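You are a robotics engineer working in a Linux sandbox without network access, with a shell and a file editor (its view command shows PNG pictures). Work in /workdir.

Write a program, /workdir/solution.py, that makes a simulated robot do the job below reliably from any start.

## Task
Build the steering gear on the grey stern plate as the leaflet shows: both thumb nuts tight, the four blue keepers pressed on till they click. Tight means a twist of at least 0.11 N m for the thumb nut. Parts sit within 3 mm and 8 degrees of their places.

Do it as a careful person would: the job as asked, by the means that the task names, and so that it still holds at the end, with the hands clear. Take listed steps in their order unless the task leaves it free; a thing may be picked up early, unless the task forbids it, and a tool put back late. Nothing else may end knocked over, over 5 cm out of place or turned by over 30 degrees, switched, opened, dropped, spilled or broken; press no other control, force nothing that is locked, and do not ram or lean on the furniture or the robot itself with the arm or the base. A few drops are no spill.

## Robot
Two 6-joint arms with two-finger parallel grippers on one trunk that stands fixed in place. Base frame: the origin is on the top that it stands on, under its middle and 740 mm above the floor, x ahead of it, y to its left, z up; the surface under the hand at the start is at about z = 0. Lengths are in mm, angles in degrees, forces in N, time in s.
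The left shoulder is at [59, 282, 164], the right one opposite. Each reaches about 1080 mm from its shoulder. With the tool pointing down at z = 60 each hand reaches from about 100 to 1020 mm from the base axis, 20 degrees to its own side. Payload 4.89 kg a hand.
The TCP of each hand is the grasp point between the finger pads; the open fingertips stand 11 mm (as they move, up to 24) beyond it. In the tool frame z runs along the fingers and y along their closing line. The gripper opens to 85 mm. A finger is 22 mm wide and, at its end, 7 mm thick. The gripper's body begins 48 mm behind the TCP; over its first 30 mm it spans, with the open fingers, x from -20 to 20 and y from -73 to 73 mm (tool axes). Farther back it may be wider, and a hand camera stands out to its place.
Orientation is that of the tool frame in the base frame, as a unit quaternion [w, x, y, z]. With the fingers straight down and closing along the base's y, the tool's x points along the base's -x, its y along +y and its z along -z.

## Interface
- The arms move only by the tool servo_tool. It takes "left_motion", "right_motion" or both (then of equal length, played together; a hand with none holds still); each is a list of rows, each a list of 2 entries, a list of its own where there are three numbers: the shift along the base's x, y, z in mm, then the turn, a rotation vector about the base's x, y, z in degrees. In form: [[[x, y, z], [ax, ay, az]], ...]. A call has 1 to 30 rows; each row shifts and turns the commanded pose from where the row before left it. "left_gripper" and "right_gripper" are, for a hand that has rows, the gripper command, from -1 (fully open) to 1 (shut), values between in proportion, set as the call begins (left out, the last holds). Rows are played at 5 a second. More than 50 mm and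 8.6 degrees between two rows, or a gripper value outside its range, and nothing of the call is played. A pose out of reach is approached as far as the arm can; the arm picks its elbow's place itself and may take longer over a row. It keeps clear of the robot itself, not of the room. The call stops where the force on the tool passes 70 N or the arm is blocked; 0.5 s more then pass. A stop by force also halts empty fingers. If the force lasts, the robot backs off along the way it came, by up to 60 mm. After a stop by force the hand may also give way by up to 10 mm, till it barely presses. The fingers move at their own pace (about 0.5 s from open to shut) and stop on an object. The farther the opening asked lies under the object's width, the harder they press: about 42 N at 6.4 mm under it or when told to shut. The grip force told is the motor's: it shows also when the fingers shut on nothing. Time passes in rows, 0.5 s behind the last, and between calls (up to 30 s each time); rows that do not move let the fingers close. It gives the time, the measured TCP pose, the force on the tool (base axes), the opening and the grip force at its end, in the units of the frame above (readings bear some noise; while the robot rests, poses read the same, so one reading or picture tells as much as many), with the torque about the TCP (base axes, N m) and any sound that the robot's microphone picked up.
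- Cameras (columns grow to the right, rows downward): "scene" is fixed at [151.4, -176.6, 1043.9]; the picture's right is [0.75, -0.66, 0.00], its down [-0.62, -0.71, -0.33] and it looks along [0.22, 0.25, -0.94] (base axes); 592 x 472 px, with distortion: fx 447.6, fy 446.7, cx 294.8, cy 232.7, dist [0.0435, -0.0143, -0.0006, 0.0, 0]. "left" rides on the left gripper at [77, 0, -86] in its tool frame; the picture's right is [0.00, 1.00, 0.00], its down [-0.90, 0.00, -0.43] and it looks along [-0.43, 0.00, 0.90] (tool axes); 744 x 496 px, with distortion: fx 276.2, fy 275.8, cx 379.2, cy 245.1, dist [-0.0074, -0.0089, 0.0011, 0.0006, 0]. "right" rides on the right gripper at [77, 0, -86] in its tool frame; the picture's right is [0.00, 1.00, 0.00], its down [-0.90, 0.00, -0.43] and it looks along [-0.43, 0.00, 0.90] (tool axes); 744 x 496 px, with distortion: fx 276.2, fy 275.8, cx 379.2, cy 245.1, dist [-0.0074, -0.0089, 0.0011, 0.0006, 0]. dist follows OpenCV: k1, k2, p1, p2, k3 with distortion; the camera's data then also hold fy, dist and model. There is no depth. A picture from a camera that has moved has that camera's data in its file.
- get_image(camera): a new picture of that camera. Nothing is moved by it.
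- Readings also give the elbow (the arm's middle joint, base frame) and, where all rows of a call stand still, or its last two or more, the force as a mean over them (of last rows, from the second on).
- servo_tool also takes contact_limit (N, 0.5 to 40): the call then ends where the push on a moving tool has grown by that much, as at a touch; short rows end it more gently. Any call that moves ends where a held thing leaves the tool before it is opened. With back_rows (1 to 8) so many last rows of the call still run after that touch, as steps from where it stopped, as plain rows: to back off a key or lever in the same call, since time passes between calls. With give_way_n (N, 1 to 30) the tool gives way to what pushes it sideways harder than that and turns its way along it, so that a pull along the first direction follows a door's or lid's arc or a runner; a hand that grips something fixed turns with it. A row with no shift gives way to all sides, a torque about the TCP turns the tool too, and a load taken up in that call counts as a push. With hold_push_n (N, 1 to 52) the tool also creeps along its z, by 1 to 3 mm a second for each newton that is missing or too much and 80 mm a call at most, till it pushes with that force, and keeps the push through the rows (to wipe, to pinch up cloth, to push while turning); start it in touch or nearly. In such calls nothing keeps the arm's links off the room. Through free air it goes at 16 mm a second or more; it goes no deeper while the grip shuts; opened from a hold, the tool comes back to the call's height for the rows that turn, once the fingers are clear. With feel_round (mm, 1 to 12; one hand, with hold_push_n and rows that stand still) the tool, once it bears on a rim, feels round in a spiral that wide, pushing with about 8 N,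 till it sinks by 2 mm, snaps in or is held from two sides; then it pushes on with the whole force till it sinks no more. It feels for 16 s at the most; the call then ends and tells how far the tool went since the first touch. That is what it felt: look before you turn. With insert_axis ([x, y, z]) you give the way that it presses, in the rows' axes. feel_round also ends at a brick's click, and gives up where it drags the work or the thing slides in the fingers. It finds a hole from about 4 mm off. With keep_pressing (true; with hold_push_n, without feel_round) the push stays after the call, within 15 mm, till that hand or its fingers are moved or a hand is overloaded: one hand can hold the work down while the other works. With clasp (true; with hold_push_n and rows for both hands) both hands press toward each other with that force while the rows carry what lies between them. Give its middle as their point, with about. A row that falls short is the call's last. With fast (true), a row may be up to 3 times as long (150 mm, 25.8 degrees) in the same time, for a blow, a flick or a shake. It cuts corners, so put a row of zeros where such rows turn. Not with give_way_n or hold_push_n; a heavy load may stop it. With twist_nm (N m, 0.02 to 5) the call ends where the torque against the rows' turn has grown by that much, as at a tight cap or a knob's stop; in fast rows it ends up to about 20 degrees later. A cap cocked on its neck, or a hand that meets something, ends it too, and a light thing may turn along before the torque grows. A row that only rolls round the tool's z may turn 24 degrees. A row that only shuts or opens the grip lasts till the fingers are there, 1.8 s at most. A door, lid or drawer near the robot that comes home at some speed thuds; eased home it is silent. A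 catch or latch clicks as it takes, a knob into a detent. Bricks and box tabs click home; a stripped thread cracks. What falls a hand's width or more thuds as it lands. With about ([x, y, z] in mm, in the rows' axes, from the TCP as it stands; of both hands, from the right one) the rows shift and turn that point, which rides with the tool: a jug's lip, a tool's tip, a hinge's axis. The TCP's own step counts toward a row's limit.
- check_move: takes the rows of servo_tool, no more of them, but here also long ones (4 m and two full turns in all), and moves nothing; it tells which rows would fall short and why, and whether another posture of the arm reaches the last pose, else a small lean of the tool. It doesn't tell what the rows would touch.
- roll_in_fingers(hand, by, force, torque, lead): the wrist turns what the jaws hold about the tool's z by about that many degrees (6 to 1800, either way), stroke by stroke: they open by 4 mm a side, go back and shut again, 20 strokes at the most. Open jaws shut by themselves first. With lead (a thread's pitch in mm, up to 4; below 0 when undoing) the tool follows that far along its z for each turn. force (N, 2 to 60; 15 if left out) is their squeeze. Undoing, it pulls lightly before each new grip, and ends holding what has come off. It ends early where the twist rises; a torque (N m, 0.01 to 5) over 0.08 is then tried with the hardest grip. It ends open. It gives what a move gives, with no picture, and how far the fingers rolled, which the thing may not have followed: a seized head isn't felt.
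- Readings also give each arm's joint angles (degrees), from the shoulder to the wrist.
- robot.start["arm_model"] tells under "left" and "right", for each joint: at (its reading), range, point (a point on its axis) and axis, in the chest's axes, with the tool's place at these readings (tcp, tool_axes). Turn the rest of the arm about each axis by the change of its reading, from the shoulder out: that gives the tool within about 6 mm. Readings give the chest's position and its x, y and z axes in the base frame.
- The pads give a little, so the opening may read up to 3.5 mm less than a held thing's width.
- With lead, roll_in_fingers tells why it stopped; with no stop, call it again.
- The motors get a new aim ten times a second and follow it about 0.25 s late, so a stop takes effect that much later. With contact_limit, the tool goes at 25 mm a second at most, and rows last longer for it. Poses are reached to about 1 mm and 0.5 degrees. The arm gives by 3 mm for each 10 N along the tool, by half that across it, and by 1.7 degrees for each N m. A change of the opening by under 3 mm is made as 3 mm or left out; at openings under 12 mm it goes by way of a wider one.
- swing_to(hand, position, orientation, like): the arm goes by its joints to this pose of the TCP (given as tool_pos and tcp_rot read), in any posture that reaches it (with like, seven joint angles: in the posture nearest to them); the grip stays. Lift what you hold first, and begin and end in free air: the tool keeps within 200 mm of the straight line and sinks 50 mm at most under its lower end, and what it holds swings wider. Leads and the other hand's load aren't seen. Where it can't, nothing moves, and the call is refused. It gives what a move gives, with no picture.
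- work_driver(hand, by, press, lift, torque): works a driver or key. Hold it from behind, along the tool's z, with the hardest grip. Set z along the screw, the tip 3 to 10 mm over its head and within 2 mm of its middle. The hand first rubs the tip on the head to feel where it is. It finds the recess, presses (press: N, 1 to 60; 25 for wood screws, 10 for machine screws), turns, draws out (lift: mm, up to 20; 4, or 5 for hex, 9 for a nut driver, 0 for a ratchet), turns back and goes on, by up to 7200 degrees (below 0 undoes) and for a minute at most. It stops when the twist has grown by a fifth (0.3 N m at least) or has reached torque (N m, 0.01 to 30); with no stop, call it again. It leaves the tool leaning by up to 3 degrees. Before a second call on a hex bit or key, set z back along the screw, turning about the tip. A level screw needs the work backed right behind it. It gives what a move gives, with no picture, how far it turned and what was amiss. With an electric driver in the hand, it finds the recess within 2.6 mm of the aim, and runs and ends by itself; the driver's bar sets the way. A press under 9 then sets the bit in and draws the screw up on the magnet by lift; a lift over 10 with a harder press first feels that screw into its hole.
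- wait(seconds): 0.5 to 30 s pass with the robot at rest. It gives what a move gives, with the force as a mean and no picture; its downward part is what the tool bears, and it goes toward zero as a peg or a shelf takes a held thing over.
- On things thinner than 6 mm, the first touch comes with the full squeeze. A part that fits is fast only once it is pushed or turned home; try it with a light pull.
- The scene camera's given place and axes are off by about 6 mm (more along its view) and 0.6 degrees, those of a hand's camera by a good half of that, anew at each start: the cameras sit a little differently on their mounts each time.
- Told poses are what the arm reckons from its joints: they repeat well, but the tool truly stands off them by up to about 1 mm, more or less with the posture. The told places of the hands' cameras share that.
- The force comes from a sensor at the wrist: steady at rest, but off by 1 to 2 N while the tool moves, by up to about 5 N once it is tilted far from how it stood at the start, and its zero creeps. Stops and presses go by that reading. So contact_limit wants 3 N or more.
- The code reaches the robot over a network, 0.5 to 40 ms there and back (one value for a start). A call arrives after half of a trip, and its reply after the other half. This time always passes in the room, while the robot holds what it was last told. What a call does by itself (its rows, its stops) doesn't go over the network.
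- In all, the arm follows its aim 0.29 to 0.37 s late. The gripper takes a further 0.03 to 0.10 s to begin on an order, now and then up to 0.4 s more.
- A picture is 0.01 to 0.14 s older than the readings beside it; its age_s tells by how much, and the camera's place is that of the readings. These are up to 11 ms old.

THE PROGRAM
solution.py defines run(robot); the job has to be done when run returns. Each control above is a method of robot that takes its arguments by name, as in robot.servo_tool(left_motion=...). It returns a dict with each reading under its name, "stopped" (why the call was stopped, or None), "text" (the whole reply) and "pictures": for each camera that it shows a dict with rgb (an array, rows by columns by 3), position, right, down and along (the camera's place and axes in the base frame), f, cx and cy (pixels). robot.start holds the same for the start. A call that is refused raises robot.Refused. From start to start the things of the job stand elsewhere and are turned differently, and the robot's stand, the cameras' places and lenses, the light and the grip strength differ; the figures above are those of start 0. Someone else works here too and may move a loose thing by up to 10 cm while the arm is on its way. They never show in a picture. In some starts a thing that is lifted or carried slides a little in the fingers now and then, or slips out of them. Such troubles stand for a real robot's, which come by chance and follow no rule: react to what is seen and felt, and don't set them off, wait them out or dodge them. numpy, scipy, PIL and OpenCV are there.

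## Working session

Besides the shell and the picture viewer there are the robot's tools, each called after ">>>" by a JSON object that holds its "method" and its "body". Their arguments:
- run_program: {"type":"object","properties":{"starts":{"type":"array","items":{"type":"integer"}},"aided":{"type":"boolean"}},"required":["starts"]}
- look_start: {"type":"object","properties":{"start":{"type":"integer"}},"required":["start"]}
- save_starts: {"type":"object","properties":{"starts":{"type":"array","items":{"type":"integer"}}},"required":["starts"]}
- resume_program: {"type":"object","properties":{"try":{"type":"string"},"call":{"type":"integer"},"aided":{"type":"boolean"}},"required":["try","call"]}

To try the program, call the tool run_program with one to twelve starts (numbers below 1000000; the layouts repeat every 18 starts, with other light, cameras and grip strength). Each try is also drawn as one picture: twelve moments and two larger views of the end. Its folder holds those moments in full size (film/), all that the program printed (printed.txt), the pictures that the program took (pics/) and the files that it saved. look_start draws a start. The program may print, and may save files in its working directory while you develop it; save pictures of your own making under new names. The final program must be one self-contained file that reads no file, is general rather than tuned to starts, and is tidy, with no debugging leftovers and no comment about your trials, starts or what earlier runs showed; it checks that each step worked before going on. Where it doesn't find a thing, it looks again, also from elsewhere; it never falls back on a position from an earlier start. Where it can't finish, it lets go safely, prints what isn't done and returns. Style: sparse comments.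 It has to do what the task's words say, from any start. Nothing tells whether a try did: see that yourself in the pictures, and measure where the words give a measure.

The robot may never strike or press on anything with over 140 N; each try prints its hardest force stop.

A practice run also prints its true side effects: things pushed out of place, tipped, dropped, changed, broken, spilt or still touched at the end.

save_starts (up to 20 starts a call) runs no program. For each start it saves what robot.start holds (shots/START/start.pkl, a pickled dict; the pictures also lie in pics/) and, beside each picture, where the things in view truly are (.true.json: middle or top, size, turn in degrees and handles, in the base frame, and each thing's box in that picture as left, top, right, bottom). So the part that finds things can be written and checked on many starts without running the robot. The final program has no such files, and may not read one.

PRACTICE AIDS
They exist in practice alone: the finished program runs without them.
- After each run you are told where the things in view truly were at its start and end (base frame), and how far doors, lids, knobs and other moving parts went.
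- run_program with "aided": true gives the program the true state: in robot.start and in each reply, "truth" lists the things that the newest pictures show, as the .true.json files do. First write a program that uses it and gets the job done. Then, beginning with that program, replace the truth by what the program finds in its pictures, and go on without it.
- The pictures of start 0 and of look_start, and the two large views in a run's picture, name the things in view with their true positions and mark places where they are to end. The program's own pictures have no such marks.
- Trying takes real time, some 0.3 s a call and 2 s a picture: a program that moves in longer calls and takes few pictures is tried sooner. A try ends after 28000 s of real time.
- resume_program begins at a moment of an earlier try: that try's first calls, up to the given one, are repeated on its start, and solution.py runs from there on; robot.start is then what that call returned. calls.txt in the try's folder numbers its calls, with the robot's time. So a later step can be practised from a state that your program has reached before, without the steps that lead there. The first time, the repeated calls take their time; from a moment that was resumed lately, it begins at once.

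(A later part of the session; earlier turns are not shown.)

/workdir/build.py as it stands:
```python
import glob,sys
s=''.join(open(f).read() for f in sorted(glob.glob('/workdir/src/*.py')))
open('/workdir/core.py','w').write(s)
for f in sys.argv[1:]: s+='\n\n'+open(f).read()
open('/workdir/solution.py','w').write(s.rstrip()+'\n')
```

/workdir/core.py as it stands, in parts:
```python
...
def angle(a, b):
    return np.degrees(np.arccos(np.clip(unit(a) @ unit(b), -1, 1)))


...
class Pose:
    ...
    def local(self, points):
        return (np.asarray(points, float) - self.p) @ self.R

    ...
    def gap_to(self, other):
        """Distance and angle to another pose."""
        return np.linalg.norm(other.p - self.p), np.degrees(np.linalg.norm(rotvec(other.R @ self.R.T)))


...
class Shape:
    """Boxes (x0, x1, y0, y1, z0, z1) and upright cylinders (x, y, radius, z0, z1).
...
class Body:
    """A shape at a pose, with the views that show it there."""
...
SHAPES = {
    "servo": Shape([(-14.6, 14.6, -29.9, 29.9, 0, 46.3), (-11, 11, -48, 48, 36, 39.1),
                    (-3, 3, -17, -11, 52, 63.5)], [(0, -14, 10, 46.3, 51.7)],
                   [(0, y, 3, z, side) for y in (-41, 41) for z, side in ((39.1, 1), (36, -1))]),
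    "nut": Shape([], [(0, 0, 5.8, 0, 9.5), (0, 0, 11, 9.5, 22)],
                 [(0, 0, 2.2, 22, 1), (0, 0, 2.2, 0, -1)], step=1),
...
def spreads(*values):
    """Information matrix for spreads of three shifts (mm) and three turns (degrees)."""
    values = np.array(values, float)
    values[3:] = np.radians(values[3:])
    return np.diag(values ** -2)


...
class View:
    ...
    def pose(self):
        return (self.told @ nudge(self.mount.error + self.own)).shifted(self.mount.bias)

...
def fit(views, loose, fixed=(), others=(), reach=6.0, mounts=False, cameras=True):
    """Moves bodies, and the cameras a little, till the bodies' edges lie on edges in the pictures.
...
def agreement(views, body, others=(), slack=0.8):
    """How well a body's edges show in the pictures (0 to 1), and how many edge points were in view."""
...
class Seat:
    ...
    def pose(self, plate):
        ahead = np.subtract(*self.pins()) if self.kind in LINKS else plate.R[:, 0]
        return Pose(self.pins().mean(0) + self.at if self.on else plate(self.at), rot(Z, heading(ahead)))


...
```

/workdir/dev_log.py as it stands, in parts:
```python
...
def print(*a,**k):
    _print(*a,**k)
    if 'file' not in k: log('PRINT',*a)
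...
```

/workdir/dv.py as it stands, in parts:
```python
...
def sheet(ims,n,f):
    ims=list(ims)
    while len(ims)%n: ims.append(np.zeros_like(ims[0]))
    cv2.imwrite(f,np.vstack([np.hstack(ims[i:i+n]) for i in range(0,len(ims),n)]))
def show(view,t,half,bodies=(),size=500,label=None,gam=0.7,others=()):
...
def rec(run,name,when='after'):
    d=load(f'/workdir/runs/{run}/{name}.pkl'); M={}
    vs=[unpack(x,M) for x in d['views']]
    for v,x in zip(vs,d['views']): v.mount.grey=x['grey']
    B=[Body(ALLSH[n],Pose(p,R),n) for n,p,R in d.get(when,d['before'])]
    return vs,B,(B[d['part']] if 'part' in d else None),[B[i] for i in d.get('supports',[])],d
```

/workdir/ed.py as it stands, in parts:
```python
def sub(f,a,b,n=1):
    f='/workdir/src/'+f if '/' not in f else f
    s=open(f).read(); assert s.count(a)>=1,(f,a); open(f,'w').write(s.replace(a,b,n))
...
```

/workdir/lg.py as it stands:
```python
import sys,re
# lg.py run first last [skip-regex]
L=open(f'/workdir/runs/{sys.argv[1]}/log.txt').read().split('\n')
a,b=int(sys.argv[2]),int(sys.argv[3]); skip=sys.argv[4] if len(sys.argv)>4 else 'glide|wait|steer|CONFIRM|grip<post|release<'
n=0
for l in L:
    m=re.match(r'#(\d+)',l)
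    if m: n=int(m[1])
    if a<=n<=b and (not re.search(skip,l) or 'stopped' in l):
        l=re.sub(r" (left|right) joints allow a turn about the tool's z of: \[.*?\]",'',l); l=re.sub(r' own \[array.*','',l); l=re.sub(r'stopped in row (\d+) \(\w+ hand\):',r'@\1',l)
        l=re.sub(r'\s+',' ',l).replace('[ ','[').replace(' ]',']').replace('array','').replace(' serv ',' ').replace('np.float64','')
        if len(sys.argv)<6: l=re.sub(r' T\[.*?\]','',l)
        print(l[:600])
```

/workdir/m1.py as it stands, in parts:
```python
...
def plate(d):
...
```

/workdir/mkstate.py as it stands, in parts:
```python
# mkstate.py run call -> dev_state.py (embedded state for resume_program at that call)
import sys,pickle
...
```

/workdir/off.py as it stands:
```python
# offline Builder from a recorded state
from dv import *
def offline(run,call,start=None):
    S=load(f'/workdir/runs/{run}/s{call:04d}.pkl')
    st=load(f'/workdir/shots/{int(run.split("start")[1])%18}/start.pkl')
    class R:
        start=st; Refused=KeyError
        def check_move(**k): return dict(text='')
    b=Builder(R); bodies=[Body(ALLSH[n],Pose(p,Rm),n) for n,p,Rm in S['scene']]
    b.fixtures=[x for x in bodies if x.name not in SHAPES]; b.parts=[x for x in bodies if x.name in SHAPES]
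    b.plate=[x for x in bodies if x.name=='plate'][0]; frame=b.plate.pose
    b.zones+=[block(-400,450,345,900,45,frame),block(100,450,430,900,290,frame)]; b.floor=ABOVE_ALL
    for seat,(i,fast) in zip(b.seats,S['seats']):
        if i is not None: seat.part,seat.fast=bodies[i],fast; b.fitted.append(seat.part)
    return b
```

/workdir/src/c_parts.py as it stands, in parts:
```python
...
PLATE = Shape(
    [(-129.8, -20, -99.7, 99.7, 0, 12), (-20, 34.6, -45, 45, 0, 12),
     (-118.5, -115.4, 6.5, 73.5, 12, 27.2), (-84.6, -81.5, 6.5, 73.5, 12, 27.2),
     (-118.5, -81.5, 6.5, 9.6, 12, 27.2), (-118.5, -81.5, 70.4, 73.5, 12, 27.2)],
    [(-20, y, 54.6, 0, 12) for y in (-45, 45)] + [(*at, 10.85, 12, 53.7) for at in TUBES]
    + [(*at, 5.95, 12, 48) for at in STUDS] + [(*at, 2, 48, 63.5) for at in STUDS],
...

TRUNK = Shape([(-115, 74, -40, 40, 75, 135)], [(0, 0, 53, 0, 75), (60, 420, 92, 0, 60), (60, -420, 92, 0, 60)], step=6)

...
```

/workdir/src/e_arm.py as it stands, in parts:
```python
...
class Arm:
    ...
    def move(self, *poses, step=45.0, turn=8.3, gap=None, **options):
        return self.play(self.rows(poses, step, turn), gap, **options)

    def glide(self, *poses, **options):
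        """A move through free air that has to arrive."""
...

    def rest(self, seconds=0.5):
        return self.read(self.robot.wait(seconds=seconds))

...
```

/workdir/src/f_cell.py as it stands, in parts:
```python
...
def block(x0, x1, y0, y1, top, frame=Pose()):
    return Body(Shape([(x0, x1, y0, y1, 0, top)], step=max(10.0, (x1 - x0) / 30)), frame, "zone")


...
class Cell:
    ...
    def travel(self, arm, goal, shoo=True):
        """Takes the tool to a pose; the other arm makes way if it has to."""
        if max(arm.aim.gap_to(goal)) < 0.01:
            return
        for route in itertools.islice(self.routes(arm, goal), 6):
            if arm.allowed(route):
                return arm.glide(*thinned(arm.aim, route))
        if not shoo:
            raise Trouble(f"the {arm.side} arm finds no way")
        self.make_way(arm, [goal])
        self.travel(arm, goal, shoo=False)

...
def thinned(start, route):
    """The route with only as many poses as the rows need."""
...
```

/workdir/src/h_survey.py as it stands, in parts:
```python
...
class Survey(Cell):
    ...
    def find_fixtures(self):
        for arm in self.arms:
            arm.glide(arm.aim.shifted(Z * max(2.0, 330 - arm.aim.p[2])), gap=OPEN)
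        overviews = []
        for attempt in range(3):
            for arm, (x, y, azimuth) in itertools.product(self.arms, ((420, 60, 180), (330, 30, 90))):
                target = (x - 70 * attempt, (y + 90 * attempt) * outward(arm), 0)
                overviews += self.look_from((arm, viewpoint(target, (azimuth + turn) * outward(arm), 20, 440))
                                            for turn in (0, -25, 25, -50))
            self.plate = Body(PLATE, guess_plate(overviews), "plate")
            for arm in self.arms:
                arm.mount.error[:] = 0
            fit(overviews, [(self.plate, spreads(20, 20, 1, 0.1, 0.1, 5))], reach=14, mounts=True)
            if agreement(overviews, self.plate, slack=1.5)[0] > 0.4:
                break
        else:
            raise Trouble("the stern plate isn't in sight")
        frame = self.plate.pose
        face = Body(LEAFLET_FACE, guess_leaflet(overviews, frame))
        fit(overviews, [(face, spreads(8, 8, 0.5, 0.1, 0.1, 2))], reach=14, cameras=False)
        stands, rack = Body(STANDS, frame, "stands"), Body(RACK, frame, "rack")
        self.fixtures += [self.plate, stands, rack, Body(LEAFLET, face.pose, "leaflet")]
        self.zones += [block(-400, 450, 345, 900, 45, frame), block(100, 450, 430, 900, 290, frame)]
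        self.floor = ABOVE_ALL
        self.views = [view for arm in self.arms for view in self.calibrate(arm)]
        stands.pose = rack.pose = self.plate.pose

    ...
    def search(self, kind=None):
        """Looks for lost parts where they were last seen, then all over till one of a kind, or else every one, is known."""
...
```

View /workdir/v/a.png

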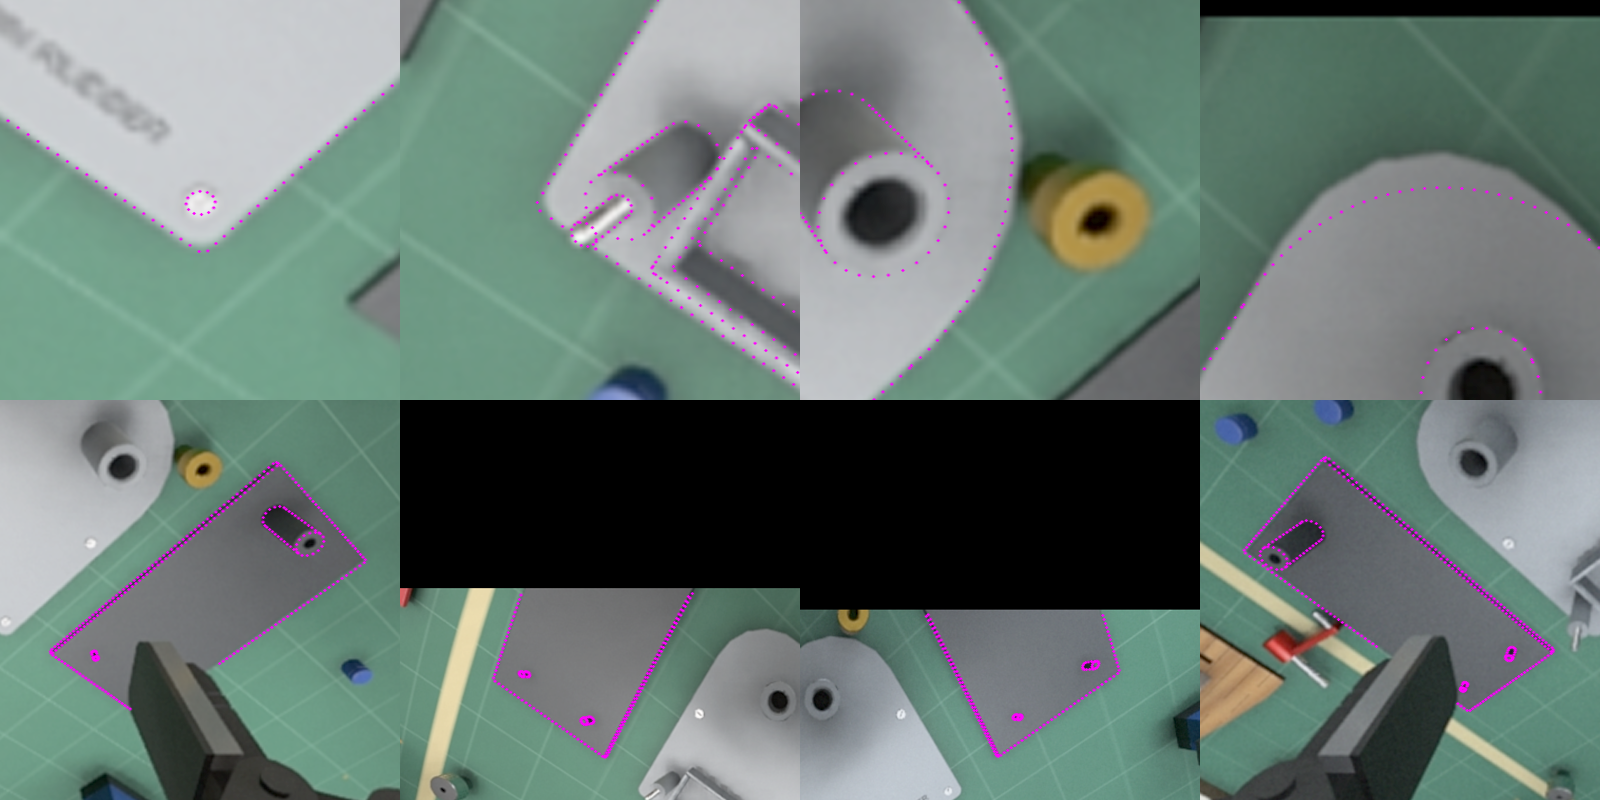

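```bash
cd /workdir && python3 - <<'E'
from ed import *
sub('c_parts.py',"(-20, 34.6, -45, 45, 0, 12),","(-20, 34.6, -45, 59.7, 0, 12), (-20, -5.4, 59.7, 99.7, 0, 12),")
sub('c_parts.py',"[(-20, y, 54.6, 0, 12) for y in (-45, 45)] + [(*at, 10.85","[(-20, -45, 54.6, 0, 12), (-5.4, 59.7, 40, 0, 12)] + [(*at, 10.85")
sub('c_parts.py','''TRUNK = Shape(''','''# Round the work place, in the plate's frame: the wall with its sill, and the neighbouring kits with their leaflets.
SURROUNDS = [(400, 600, -1300, 1300, 1500), (-400, 400, 345, 1100, 45), (100, 400, 430, 1100, 290),
             (-400, 400, -1300, -670, 70), (160, 400, -1300, -740, 290)]

TRUNK = Shape(''')
sub('f_cell.py',"step=max(10.0, (x1 - x0) / 30))","step=100)")
sub('h_survey.py',"[block(-400, 450, 345, 900, 45, frame), block(100, 450, 430, 900, 290, frame)]","[block(*box, frame) for box in SURROUNDS]")
for f in ('off.py','mkstate.py'): sub('/workdir/'+f,"[block(-400,450,345,900,45,frame),block(100,450,430,900,290,frame)]","[block(*box,frame) for box in SURROUNDS]")
sub('f_cell.py','''                return arm.glide(*thinned(arm.aim, route))
''','''                return arm.follow(thinned(arm.aim, route))
''')
sub('e_arm.py','''    def rest(self''','''    def follow(self, route):
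        """Glides along a route; where it meets something, it goes back a little the way it came."""
        route = [self.aim, *route]
        try:
            self.glide(*route[1:])
        except Trouble as trouble:
            if re.search("blocked|passed its limit", str(trouble)):
                reached = np.argmin([sum(pose.gap_to(self.at)) for pose in route])
                self.move(*(route[:reached][::-1][:3] or route[:1]), step=15, turn=3)
            raise

    def rest(self''')
E
grep -nE "STEP|PRINT|PICK|REVIEW|FIND|Traceback" runs/021_start5/log.txt | sed -E 's/ +/ /g; s/array//g' | cut -c1-240 | sed -n '6,50p'
```

```text
136:STEP tighten the nut call 234 t 257.9 cpu 53
198:STEP fit the nut call 298 t 393.9 cpu 54
199:PICK nut at [ 40.6 -51.23 0.98] left lean 12/0 score 0.82 tip [ 0. 0. 12.] to [-100. 81. 52.] cpu 55
235:STEP tighten the nut call 339 t 440.7 cpu 58
270:STEP fit the bush call 376 t 543.0 cpu 59
271:PICK bush at [ 85.93 -108.16 -0.37] left lean 1/0 score 0.79 tip [ 0. 0. 20.3] to [ 0. 50. 35.6] cpu 60
310:STEP fit the bush call 421 t 599.2 cpu 63
311:PICK bush at [-248.11 122.02 0.6 ] right lean 0/0 score 0.76 tip [ 0. 0. 20.3] to [ -0. -50. 35.6] cpu 63
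335:PRINT Trouble while trying to fit the bush: the right arm didn't arrive: stopped in row 3 (right hand): the held thing left the tool; the commanded pose is now the measured one
355:REVIEW r26 4 ser 0.82 [-99.5 39.7 11.9] nut 0.82 [-100.2 -0.8 52. ] nut 0.78 [-100.3 81.5 51.5]
356:STEP fit the bush call 478 t 677.1 cpu 66
365:FIND 4 {'bush': 2} [('bush', 0.52, ([-1., 50., 59.]), 1), ('bush', 0.5, ([ 0., -49., 68.]), 177)]
375:FIND 4 {'bush': 2} [('bush', 0.48, ([-1., 49., 68.]), 176)]
386:FIND 4 {'bush': 2} [('bush', 0.47, ([ 0., -50., 68.]), 176)]
396:FIND 4 {'bush': 2} [('bush', 0.51, ([-0., 49., 68.]), 176), ('bush', 0.51, ([ 0., -50., 67.]), 176)]
405:FIND 4 {'bush': 2} [('bush', 0.46, ([-0., 49., 59.]), 1)]
416:FIND 4 {'bush': 2} [('bush', 0.47, ([ 0., -50., 68.]), 176)]
445:FIND 12 {'bush': 2} [('bush', 0.82, ([ 0., 50., 50.]), 3), ('bush', 0.6, ([ -2., 310., 9.]), 76)]
454:FIND 4 {'bush': 1} []
455:STEP fit the bush call 660 t 926.0 cpu 99
482:FIND 12 {'bush': 1} [('bush', 0.52, ([ -0., -50., 68.]), 176)]
492:FIND 4 {'bush': 1} [('bush', 0.49, ([ -0., -50., 68.]), 175)]
518:FIND 12 {'bush': 1} [('bush', 0.56, ([131., -58., 8.]), 78)]
527:FIND 4 {'bush': 1} []
553:FIND 12 {'bush': 1} [('bush', 0.56, ([ 85., 323., 10.]), 88)]
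562:FIND 4 {'bush': 1} []
563:PRINT Trouble while trying to fit the bush: no bush is in sight
569:STEP fit the bush call 874 t 1161.1 cpu 132
595:FIND 12 {'bush': 1} [('bush', 0.57, ([ 1., -49., 67.]), 170)]
605:FIND 4 {'bush': 1} [('bush', 0.46, ([ 0., -50., 67.]), 179)]
633:FIND 12 {'bush': 1} [('bush', 0.52, ([ -0., -50., 59.]), 6)]
643:FIND 4 {'bush': 1} [('bush', 0.45, ([ 0., -50., 67.]), 176)]
668:FIND 12 {'bush': 1} [('bush', 0.51, ([ -0., -50., 68.]), 176)]
678:FIND 4 {'bush': 1} [('bush', 0.47, ([ 0., -50., 67.]), 175)]
679:PRINT Trouble while trying to fit the bush: no bush is in sight
694:REVIEW r40 4 ser 0.81 [-99.6 39.7 11.8] nut 0.83 [-100.1 -0.9 51.9] nut 0.79 [-100.4 81.4 51.4] bus 0.85 [ -0.9 -47.8 36. ]
695:STEP fit the bush call 1107 t 1435.6 cpu 169
704:FIND 4 {'bush': 1} [('bush', 0.64, ([-2., 50., 51.]), 3)]
714:FIND 4 {'bush': 1} [('bush', 0.49, ([-0., 49., 68.]), 176)]
741:FIND 12 {'bush': 1} [('bush', 0.57, ([132., -67., 8.]), 82)]
750:FIND 4 {'bush': 1} []
776:FIND 12 {'bush': 1} [('bush', 0.59, ([-0., 49., 68.]), 177)]
785:FIND 4 {'bush': 1} [('bush', 0.49, ([-1., 50., 68.]), 178)]
811:FIND 12 {'bush': 1} [('bush', 0.54, ([ 1., 48., 67.]), 170)]
820:FIND 4 {'bush': 1} [('bush', 0.48, ([-1., 49., 68.]), 177)]
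```

```bash
cd /workdir && for s in 4 5; do n=$(grep -B3 -m1 "hasn't clicked" runs/021_start$s/log.txt | grep -oE "^#[0-9]+" | head -1 | tr -d '#'); echo == $s $n; python3 lg.py 021_start$s $((n-46)) $((n+75)) 'wait|glide|grip<|withdraw' | sed 's/stops so far.*//' | cut -c1-170; done
```

```text
== 4 1043
MEASURE m79 keeper 0.95 at [-72.79 -50.4 69.72] moved [0.21 -0.8 0.53] [-0.31 -0.14 -0.53] tilt 5.6 sup [(([-1.64, -50.14, 64.77]), (0.0))]
#1007 1368s r feel<press_on p[-0.4 -46.42 108.] F[0.3 0.7 1.] g0.0/20.9 @9 TOUCH 
#1008 1369s r bear<press_on p[-0.01 -46.22 107.5] F[2.3 0.4 6.9] g0.0/21.2 
#1009 1370s r bear<press_on p[1.19 -45.82 107.2] F[-0.3 -2.7 24.6] g0.0/20.2 
#1010 1371s r bear<press_on p[1.29 -45.71 107.1] F[-1.6 -2.7 30.1] g0.0/21.0 
#1011 1372s l press_on<work p[-77.78 -47.18 114.01] F[0.5 2.3 3.7] g0.0/21.4 
#1013 1375s l press_on<work p[-78.18 -46.98 112.91] F[-0.2 2.5 4.9] g0.0/21.1 
#1015 1377s l press_on<work p[-78.69 -46.78 112.01] F[-0.2 2.8 5.5] g0.0/21.3 
#1017 1379s l press_on<work p[-78.89 -46.68 111.11] F[-0.7 2.7 6.3] g0.0/20.9 
#1019 1381s l press_on<work p[-78.7 -46.68 109.51] F[-1.4 3.1 7.4] g0.0/21.0 
#1021 1383s l press_on<work p[-78.9 -46.68 109.01] F[-1.1 2.2 8.4] g0.0/21.0 
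#1023 1385s l press_on<work p[-79.1 -46.48 108.71] F[-0.9 2.8 10.5] g0.0/21.0 
#1025 1387s l press_on<work p[-79.2 -46.98 108.21] F[-2.2 2.4 12.5] g0.0/20.9 
#1027 1390s l press_on<work p[-80.01 -46.38 107.52] F[-1.7 0.7 13.9] g0.0/21.5 
#1029 1392s l press_on<work p[-80.41 -46.78 107.02] F[-2.3 1.9 14.5] g0.0/20.9 
#1031 1394s l press_on<work p[-80.41 -46.98 106.22] F[-2. 2.2 16.4] g0.0/21.3 
#1033 1396s l press_on<work p[-81.11 -46.78 105.92] F[-1.2 1.3 19.1] g0.0/21.5 
#1035 1398s l press_on<work p[-81.21 -46.88 105.62] F[-2.4 0.9 21.3] g0.0/20.9 
#1037 1400s l press_on<work p[-81.31 -47.68 105.22] F[-1.8 1.4 23.] g0.0/21.1 
#1039 1405s l press_on<work p[-77.77 -47.38 114.41] F[0.6 1.5 1.5] g0.0/21.2 
#1040 1406s l press_on<work p[-97.36 -30.89 150.82] F[0.1 0.6 -1.1] g0.0/25.2 
#1041 1409s r press_on<work p[-1.29 -45.83 111.91] F[0.1 0.7 -0.2] g0.0/25.3 
#1042 1410s r press_on<work p[5.03 -56.38 155.67] F[-0.1 1. -0.2] g0.0/24.6 
MEASURE m80 keeper 0.94 at [-72.67 -51.16 69.54] moved [0.12 -0.75 -0.18] [0.14 -0.2 0.17] tilt 5.8 sup [(([-1.8 , -50.06, 64.75]), (0.7))]
PRINT Trouble while trying to press the keeper on: the keeper hasn't clicked on
REVIEW r81 4 ser 0.81 [-100.2 40.7 12.4] nut 0.83 [-100.6 -1.1 52.2] nut 0.81 [-100.6 80.7 51.3] bus 0.86 [-2.2 48.9 35.2] bus 0.66 [-1.6 -49.9 35.5] red 0.85 [-0.6 49.4 
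STEP press the keeper on call 1073 t 1452.1 cpu 122
MEASURE m82 keeper 0.91 at [-72.57 -51.46 69.56] moved [0.01 -0.06 -0.03] [-0.68 0.25 -1.2] tilt 6.1 sup [(([-1.73, -49.97, 64.42]), (0.9))]
#1089 1479s l feel<press_on p[-0.58 -54.25 108.96] F[0.6 1.2 0.6] g0.0/24.6 @7 TOUCH 
#1090 1480s l bear<press_on p[0.42 -54.25 108.46] F[2.5 1.5 5.8] g0.0/20.9 
#1091 1481s l bear<press_on p[0.92 -54.24 107.65] F[-1. 6.9 24.3] g0.0/20.9 
#1092 1482s l bear<press_on p[0.82 -54.04 107.65] F[0.7 3.4 26.5] g0.0/20.9 
#1093 1483s r press_on<work p[-78.67 -51.25 113.24] F[0.1 0.4 3.2] g0.0/21.3 
#1095 1486s r press_on<work p[-78.87 -51.25 112.74] F[-0.1 0.5 3.7] g0.0/21.5 
#1097 1488s r press_on<work p[-79.27 -51.05 112.04] F[-0.6 0.1 5.7] g0.0/21.1 
#1099 1490s r press_on<work p[-78.98 -50.95 110.94] F[-1.4 0.5 6.2] g0.0/21.1 
#1101 1492s r press_on<work p[-78.88 -51.05 109.64] F[-2. -0.1 6.8] g0.0/21.2 
#1103 1494s r press_on<work p[-79.39 -50.85 108.64] F[-1.7 -0.2 7.] g0.0/21.3 
#1105 1497s r press_on<work p[-78.17 -51.25 113.44] F[0.3 1.6 -1.1] g0.0/24.5 
#1106 1498s r press_on<work p[-103.8 -51.98 150.85] F[-0.1 1.5 -1.4] g0.0/24.8 
#1107 1501s l press_on<work p[-0.97 -53.85 111.36] F[0.4 0. -0.3] g0.0/25.1 
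#1108 1502s l press_on<work p[5.49 -43.9 154.75] F[0.4 0.7 -0.4] g0.0/24.5 
MEASURE m83 keeper 0.93 at [-72.79 -51.5 68.04] moved [-0.22 -0.04 -1.52] [0.07 0.79 0.07] tilt 5.3 sup [(([-1.75, -50.65, 64.51]), (0.2))]
STEP press the keeper on call 1112 t 1504.4 cpu 124
== 5 2060
MEASURE m101 keeper 0.94 at [-71.34 -51.46 70.51] moved [0.07 0.22 -1.18] [-0.32 -0.05 -0.41] tilt 4.5 sup [(([-1.12, -50.05, 64.06]), (1.2))]
STEP press the keeper on call 2016 t 2551.1 cpu 258
MEASURE m102 keeper 0.94 at [-68.67 25.54 74.22] moved [0.41 0.37 -0.02] [0.19 0.33 -0.15] tilt 3.1 sup [(([-100.06, 25.35, 64.5]), (0.1))]
#2030 2569s r feel<press_on p[-103.6 25.5 103.82] F[1. -1.6 2.2] g0.0/21.9 @9 TOUCH
#2031 2570s r bear<press_on p[-103.6 25.5 103.72] F[0.5 -3.5 8.7] g0.0/20.9 
#2032 2571s r bear<press_on p[-103.6 25.5 103.62] F[-2.6 -5.4 22.6] g0.0/21.2 
#2033 2572s r bear<press_on p[-103.7 25.4 103.52] F[-2.9 -7. 29.8] g0.0/20.7 
#2034 2573s l press_on<work p[-58.35 25.83 116.41] F[-0.4 -1.3 1.6] g0.0/24.5 
#2036 2575s l press_on<work p[-58.26 25.73 114.81] F[-0.2 -0.7 1.9] g0.0/24.5 
#2038 2577s l press_on<work p[-58.37 25.94 113.51] F[-0.1 -0.7 1.8] g0.0/24.6 
#2040 2580s l press_on<work p[-58.17 25.74 112.91] F[-0.1 -1. 4.8] g0.0/21.0 
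#2042 2582s l press_on<work p[-57.77 25.64 112.4] F[0.1 -0.7 6.7] g0.0/21.6 
#2044 2584s l press_on<work p[-57.18 25.75 111.4] F[0.6 -0.9 9.8] g0.0/21.0 
#2046 2586s l press_on<work p[-56.98 25.75 111.3] F[-0.5 -1.5 12.1] g0.0/21.0 
#2048 2588s l press_on<work p[-56.88 25.85 111.] F[-0.2 -1.5 14.6] g0.0/21.4 
#2050 2590s l press_on<work p[-56.68 25.85 110.4] F[1.1 -0.7 18.3] g0.0/21.0 
#2052 2592s l press_on<work p[-56.18 25.95 110.] F[0.2 -1.2 20.8] g0.0/20.5 
#2054 2594s l press_on<work p[-55.39 25.96 109.59] F[-0.5 -1.6 24.1] g0.0/21.1 
#2056 2598s l press_on<work p[-58.35 25.93 117.21] F[-0.2 -0.7 0.7] g0.0/24.7 
#2057 2599s l press_on<work p[-26.29 25.57 148.85] F[-0.1 -0.5 0.9] g0.0/24.7 
#2058 2602s r press_on<work p[-103.68 25.49 107.82] F[1.5 -1.5 0.7] g0.0/22.0 
#2059 2603s r press_on<work p[-122.27 24.74 148.81] F[1.1 -1.2 1.] g0.0/21.9 
MEASURE m103 keeper 0.92 at [-69.4 25.42 74.29] moved [-0.73 -0.11 0.06] [0.07 -0.02 -0.07] tilt 3.1 sup [(([-100. , 25.4 , 64.67]), (0.2))]
PRINT Trouble while trying to press the keeper on: the keeper hasn't clicked on
REVIEW r104 4 ser 0.80 [-100.2 39.8 11.8] nut 0.81 [-99.8 -1. 51.8] nut 0.80 [-100.1 81.4 51.7] bus 0.74 [0.1 50.3 35.7] bus 0.77 [0.5 -49. 35.4] red 0.87 [-0.8 49.7 63.7
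STEP press the keeper on call 2126 t 2650.5 cpu 273
```

```bash
cd /workdir && python3 build.py && python3 lg.py 021_start5 436 460 'wait|xxx' | sed 's/stops so far.*//' | cut -c1-200 | head -24; cat > t26.py <<'E'
from dv import *
import sys
ims=[]
for run,n in (('021_start5','r26'),('021_start5','r40'),('020_start4','r39'),('021_start4','r81')):
    vs,B,part,sup,d=rec(run,n,'before'); plate=[b for b in B if b.name=='plate'][0]
    for y in (50,-50):
        pose=Pose(plate.pose((0,y,35.6))); near=[b for b in B if not(b.name=='bush' and np.linalg.norm(b.pose.p-pose.p)<8)]
        out=[]
        for sp in (spreads(4,4,4,10,10,10),spreads(0.5,0.5,2,1,1,10),spreads(.2,.2,1,0.5,0.5,10)):
            b=Body(SHAPES['bush'],pose,'bush'); fit(vs,[(b,sp)],others=near,reach=5,cameras=False); s,c=agreement(vs,b,near,slack=1.0)
            out.append(f"{s:.2f}/{c} {plate.pose.local(b.pose.p).round(1)} t{angle(b.pose.R[:,2],Z):.1f}")
        print(run,n,y,*out,sep=' | ')
        if n=='r26':
            b=Body(SHAPES['bush'],pose,'bush'); ims+=[show(v,pose.p+Z*20,25,[b],size=400,others=near) for v in vs]
sheet(ims,4,'v/a.png')
E
export OMP_NUM_THREADS=1; python3 t26.py 2>&1 | tail -9 | cut -c1-250
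```

```text
#436 620s r grip<take p[-247.51 122.26 44.54] F[0.4 0.1 0.8] g18.8/30.8 
#437 621s r glide<pick p[-247.38 122.44 50.14] F[0.1 0.3 -0.2] g18.8/30.7 
#438 622s r glide<pick p[-247.14 121.98 80.14] F[0.7 -0.1 -0.2] g18.8/30.4 
#440 626s r glide<travel p[0.6 -50.57 112.74] F[0.8 -0.2 0.2] g18.4/30.7 
#441 627s l grip<post_watcher p[-380.1 -19.31 422.1] F[2.2 -0.6 1.6] g19.9/0.1 
#443 635s l glide<travel p[106.66 -16.46 271.8] F[2.2 -0.2 3.3] g19.9/0.2 
#444 636s l glide<travel p[106.35 -16.25 128.2] F[2.3 -1. 3.1] g19.9/0.0 
MEASURE m25 bush 0.82 at [-0.26 -50.31 69.72] moved [-0.65 0.17 1.42] [-0.45 -1.36 0.01] tilt 1.4 sup []
#449 640s r glide<line_up p[1.74 -50.44 99.54] F[0.9 0. 0.6] g0.0/25.1 @3 the held thing left the tool
PRINT Trouble while trying to fit the bush: the right arm didn't arrive: @3 the held thing left the tool; the commanded pose is now the measured one
#451 643s l withdraw<recover p[119.45 6.06 144.39] F[2.6 -0.7 3.1] g19.9/0.1 
#452 644s l withdraw<recover p[119.53 5.93 158.89] F[2.2 -0.7 3.] g19.9/0.0 
#454 646s r grip<release p[1.64 -50.44 99.64] F[0.8 -0.2 0.7] g27.9/0.0 
#455 648s r release<withdraw p[1.6 -50.67 111.74] F[-0.1 0.1 0.] g27.9/0.1 
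#456 649s r release<withdraw p[2.51 -51.21 134.73] F[0.8 0.6 -0.3] g27.9/0.1 
#457 650s r withdraw<recover p[2.74 -51.37 159.63] F[0.3 -0.5 -0.1] g27.9/0.0 
#459 653s r glide<travel p[-75.15 -119.93 339.97] F[0.5 0.4 -0.1] g27.9/0.0 
021_start5 | r26 | 50 | 0.82/398 [-1.8 47.5 35.5] t5.3 | 0.80/410 [-1.1 48.5 35.5] t2.4 | 0.78/412 [-0.1 49.6 35.2] t0.1
021_start5 | r26 | -50 | 0.81/413 [ -1.7 -48.1  35.9] t4.9 | 0.79/433 [ -0.5 -49.3  35.7] t1.6 | 0.78/433 [ -0.2 -49.7  35.7] t0.5
021_start5 | r40 | 50 | 0.82/399 [-1.9 47.7 35.6] t5.5 | 0.80/410 [-1.2 48.6 35.6] t2.7 | 0.77/413 [-0.3 49.7 35.3] t0.3
021_start5 | r40 | -50 | 0.85/434 [ -0.9 -47.8  36. ] t4.4 | 0.84/433 [ -0.4 -49.1  35.8] t1.6 | 0.83/433 [ -0.2 -49.7  35.8] t0.5
020_start4 | r39 | 50 | 0.84/233 [-2.1 48.2 36.4] t6.0 | 0.85/243 [ 0.1 49.6 36.5] t1.1 | 0.85/246 [ 0.  49.9 36.4] t0.4
020_start4 | r39 | -50 | 0.84/405 [ -2.4 -48.3  36.1] t5.4 | 0.82/412 [ -0.8 -49.7  35.8] t1.5 | 0.82/412 [ -0.2 -49.9  35.7] t0.3
021_start4 | r81 | 50 | 0.87/235 [-2.7 48.7 35.4] t5.4 | 0.83/247 [-0.9 49.4 35.2] t0.9 | 0.84/249 [-0.4 49.7 35.2] t0.3
021_start4 | r81 | -50 | 0.76/275 [  6.  -49.9  36.9] t14.9 | 0.81/251 [ -1.  -49.3  36.2] t1.7 | 0.79/253 [ -0.7 -49.9  36.2] t0.9
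```

View /workdir/v/a.png

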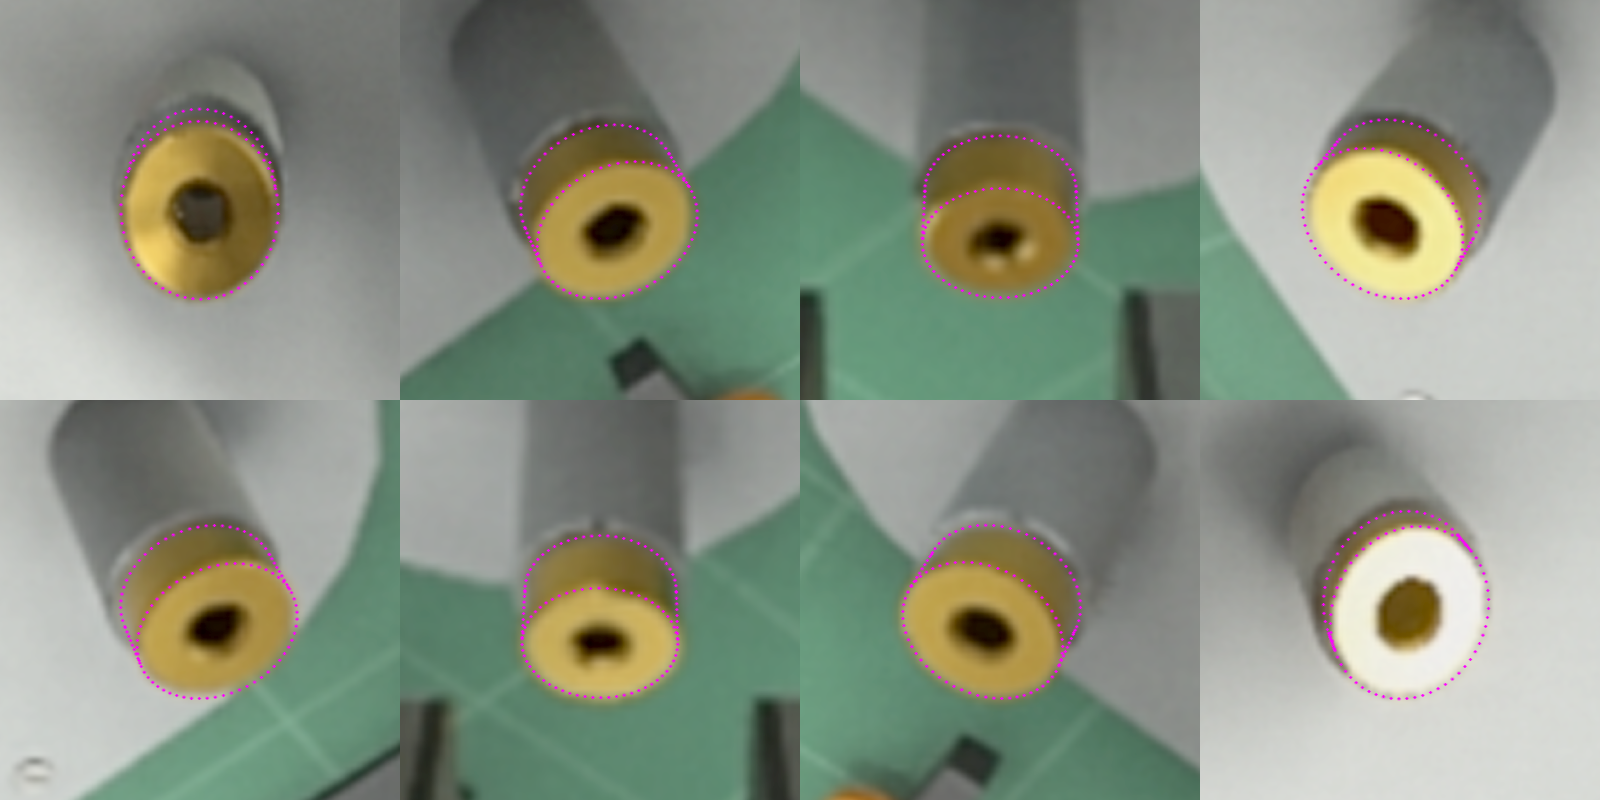

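```bash
cd /workdir && wc -l src/*.py && cat src/k_build.py
```

```text
    89 src/a_geom.py
   148 src/b_shape.py
   103 src/c_parts.py
   227 src/d_vision.py
   212 src/e_arm.py
   185 src/f_cell.py
   272 src/g_find.py
   140 src/h_survey.py
   204 src/i_grasp.py
   185 src/j_hands.py
   194 src/k_build.py
   266 src/l_fasten.py
  2225 total


# ---------------------------------------------------------------- fitting the parts

TAPS = [rot(Z, yaw) @ X * radius for radius, count in ((0, 1), (0.5, 5), (1.1, 8)) for yaw in np.arange(count) * 360 / count]
LINK_DIP = 5.0


class Seat:
    """A place for a part: on the plate, or so far from the pins, shafts or holes of the parts that it goes on.

    The part starts to go in at entry above it, with the tool leaning by steepest at most, and is pushed home with push.
    """

    def __init__(self, kind, at, entry, steepest, push, yaws=(0,), on=()):
        self.kind, self.at, self.entry, self.steepest, self.push, self.yaws = kind, at, entry, steepest, push, yaws
        self.on, self.part, self.fast = on, None, False

    def supports(self):
        return [seat.part for seat, _ in self.on]

    def pins(self):
        return np.array([seat.part.pose(point) for seat, point in self.on])

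    def pose(self, plate):
        ahead = np.subtract(*self.pins()) if self.kind in LINKS else plate.R[:, 0]
        return Pose(self.pins().mean(0) + self.at if self.on else plate(self.at), rot(Z, heading(ahead)))


def leaflet_seats():
    """The seats in the leaflet's order."""
    servo = Seat("servo", (-100, 40, 12), 15.5, 22, 8)
    nuts = [Seat("nut", (*at, 52), 12, 12, 3, ALL_ROUND) for at in STUDS]
    bushes = [Seat("bush", (*at, 35.6), 18, 12, 12, ALL_ROUND) for at in TUBES]
    red, green = [Seat(kind, 0 * Z, 32.5, 65, 5, on=[(bush, (0, 0, 28.3))]) for kind, bush in zip(TILLERS, bushes)]
    horn = Seat("horn", -12 * Z, 12, 12, 12, on=[(servo, (0, -14, 64))])
    pins = [(red, (-40, 0, PIN_TOP)), (green, (-40, 0, PIN_TOP)), (green, (-70, 0, PIN_TOP)), (horn, (30, 0, PIN_TOP))]
    links = [Seat(kind, -14.5 * Z, 14.5, 12, 4, (0, 180), ends) for kind, ends in zip(LINKS, (pins[:2], pins[2:]))]
    keepers = [Seat("keeper", -9 * Z, 9, 12, 3, ALL_ROUND, [pin]) for pin in pins]
    return [servo, *nuts, *bushes, red, green, horn, *links, *keepers]


class Fitter(Hands):
    """Brings parts to their seats."""

    def aim_for(self, seat, near):
        """The seat's pose, turned as near to a pose as the part's symmetry allows."""
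        goal = seat.pose(self.plate.pose)
        if seat.kind in ROUND:
            return Pose(goal.p, between(near.R[:, 2], Z) @ near.R)
        return min((goal.turned(rot(Z, yaw)) for yaw in seat.yaws), key=lambda pose: pose.gap_to(near)[1])

    def height(self, seat, part):
        return part.pose.p[2] - seat.pose(self.plate.pose).p[2]

    def sits(self, seat, part):
        """Whether a part is in its seat; it may still have to be swung round, screwed down or pressed on."""
        goal = self.aim_for(seat, squared(part).pose)
        askew = angle(part.pose.R[:, 2], Z) if seat.kind in SWINGING else goal.gap_to(part.pose)[1]
        highest = {"nut": 8, "keeper": 4.5}.get(seat.kind, 2.3)
        return np.hypot(*(part.pose.p - goal.p)[:2]) < 2.5 and askew < 9 and -3 < self.height(seat, part) < highest

    def fetch(self, seat):
        """Takes a part for a seat in a grasp that serves there, by way of the mat if it has to."""
        for _ in range(4):
            goal = seat.pose(self.plate.pose)
            parts = [squared(part) for part in self.things(*self.fitted) if part.name == seat.kind]
            if not parts:
                raise Trouble(f"no {seat.kind} is in sight")

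            def onward(body):
                return self.plan(body, goal, seat.yaws, seat.steepest, self.things(part))

            plans = []
            for part in parts:
                self.costs = {}
                plans.append((onward(part), part))
            plan, part = max(plans, key=lambda pair: pair[0].score if pair[0] else -np.inf)
            if plan:
                self.pick(part, plan)
                return plan
            for part in parts:
                self.costs = {}
                plan = self.plan_stopover(part, onward)
                if plan:
                    break
            else:
                raise Trouble(f"the {seat.kind} can't be gripped where it lies")
            self.pick(part, plan)
            self.lay_down(plan.arm, plan.goal)
            self.search(seat.kind)
        raise Trouble(f"the {seat.kind} doesn't come to lie well")

    def carry(self, seat, plan):
        """Takes the held part high over its seat, and the other hand to where it can watch."""
        arm, tool = plan.arm, plan.goal @ plan.arm.grasp.inv()
        high = 60 if seat.kind == "servo" else seat.entry + 14
        tools = [tool.shifted(Z * high), tool, backed(tool, 40), tool.shifted(Z * (high + 15))]
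        self.make_way(arm, tools, 30)
        self.travel(arm, tools[0])
        marks = np.vstack([plan.goal.shifted(Z * rise)(arm.held.shape.points[::25]) for rise in (seat.entry, high)])
        self.post_watcher(arm, marks.mean(0), marks, tools)

    def line_up(self, arm, seat):
        """Brings the held part to just above its seat, by what both cameras show."""
        part = arm.held
        score = self.measure(part, seat.supports(), spreads_in(arm.at.R, 2.5, 0.8, 2.5, 3, 6, 3), 8)
        for _ in range(4):
            if score < 0.55 or not arm.holds() or angle(part.pose.R[:, 2], Z) > 25:
                raise Trouble(f"the {part.name} doesn't sit well in the fingers")
            tool = self.aim_for(seat, part.pose).shifted(Z * (seat.entry + 3)) @ arm.grasp.inv()
            arm.glide(Pose(np.r_[tool.p[:2], max(tool.p[2], arm.aim.p[2])], tool.R), tool, step=8, turn=3)
            score = self.measure(part, seat.supports(), spreads_in(arm.at.R, 1, 1, 1, 1.5, 3, 1.5), 4)
            off, askew = part.pose.gap_to(self.aim_for(seat, part.pose).shifted(Z * (seat.entry + 3)))
            if off < 1.5 and askew < 1.5:
                return

    def tap_in(self, arm, place, tip=(0, 0, 0), lift=1.0):
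        """Taps round about till the held part's tip goes in; place(shift) is its pose with the tip so far off the rim."""
        part, rim = arm.held, place(0 * Z)(tip)[2]
        for offset in TAPS:
            arm.steer([place(offset + 1.5 * Z + shift * (1, 1, lift)) @ arm.grasp.inv() for shift in arm.zigzag()])
            arm.feel(-Z * 5.5, 0.7, 5)
            if part.pose(tip)[2] < rim - 2.5:
                return True
            arm.move(arm.aim.shifted(Z * 2.5))
        return False

    def hook_on(self, arm, seat):
        """Puts a link's first eye on its pin, swings that tiller till the second eye is over its own, and lowers it."""
        part, tiller = arm.held, seat.supports()[0]
        level = self.aim_for(seat, part.pose)
        first, second = seat.pins()
        eye = X * (part.shape.high[0] - 7) * np.sign(level.local(first)[0])
        turns = np.arange(-20, 20, 0.02)
        spoke = (first - tiller.pose.p) * (1, 1, 0)
        arc = first + np.outer(np.cos(np.radians(turns)) - 1, spoke) + np.outer(np.sin(np.radians(turns)), np.cross(Z, spoke))

        def spanning(a, b):
            R = between(level.R @ eye, a - b) @ level.R
            return Pose(a - R @ eye, R)

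        def swung(target, dip):
            return np.abs(np.linalg.norm(arc - Z * dip - target * (1, 1, 0) - Z * second[2], axis=1) - 2 * abs(eye[0])).argmin()

        def over_second(shift):
            return spanning(arc[swung(second + shift, LINK_DIP)] + Z * (shift[2] - LINK_DIP), second + shift)

        if not (self.tap_in(arm, spanning(first, second + Z * LINK_DIP).shifted, eye)
                and self.tap_in(arm, over_second, -eye, lift=0)):
            return False
        best = swung(second, 0)
        for body in self.fitted:
            if body is tiller or body.name in TILLERS and seat.kind == "drag link":
                body.pose = body.pose.turned(rot(Z, turns[best]))
            elif body.name == "tie bar":
                body.pose = body.pose.shifted((arc[best] - first) * 4 / 7)
        arm.move(arm.aim.turned(between(part.pose.R @ eye, first - second), part.pose(-eye * 0.6)), step=1, turn=1)
        return True

    def insert(self, arm, seat):
        part = arm.held
        for _ in range(2):
            self.line_up(arm, seat)
            above = arm.aim.shifted(Z * 6)
            rim = self.aim_for(seat, part.pose).shifted(Z * seat.entry)
            if self.hook_on(arm, seat) if seat.kind in LINKS else self.tap_in(arm, rim.shifted):
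                break
            arm.glide(arm.aim.shifted(Z * (above.p[2] - arm.aim.p[2])), step=3)
        else:
            raise Trouble(f"the {part.name} doesn't go in")
        if seat.push > 3:
            for _ in range(5):
                arm.feel(-Z * max(0.5, self.height(seat, part) - 1), 1.5, 6)
                if self.height(seat, part) < 1.5:
                    break
        arm.feel(-Z * (np.clip(self.height(seat, part), 0, 8) + 1 + seat.push / 3), 0.7, seat.push)
        arm.move(arm.at)

    def fit_part(self, seat):
        self.search(seat.kind)
        part = next((part for part in self.things(*self.fitted) if part.name == seat.kind and self.sits(seat, part)), None)
        if not part:
            plan = self.fetch(seat)
            arm, part = plan.arm, plan.arm.held
            self.carry(seat, plan)
            self.insert(arm, seat)
            self.release(arm)
            score = self.measure(part, seat.supports(), spreads(0.8, 0.8, 3, 2, 2, 4), 6)
            if score < 0.55 or not self.sits(seat, part):
                self.lose(part)
                raise Trouble(f"the {part.name} hasn't stayed in its seat")
        seat.part = part
        self.fitted.append(part)
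```

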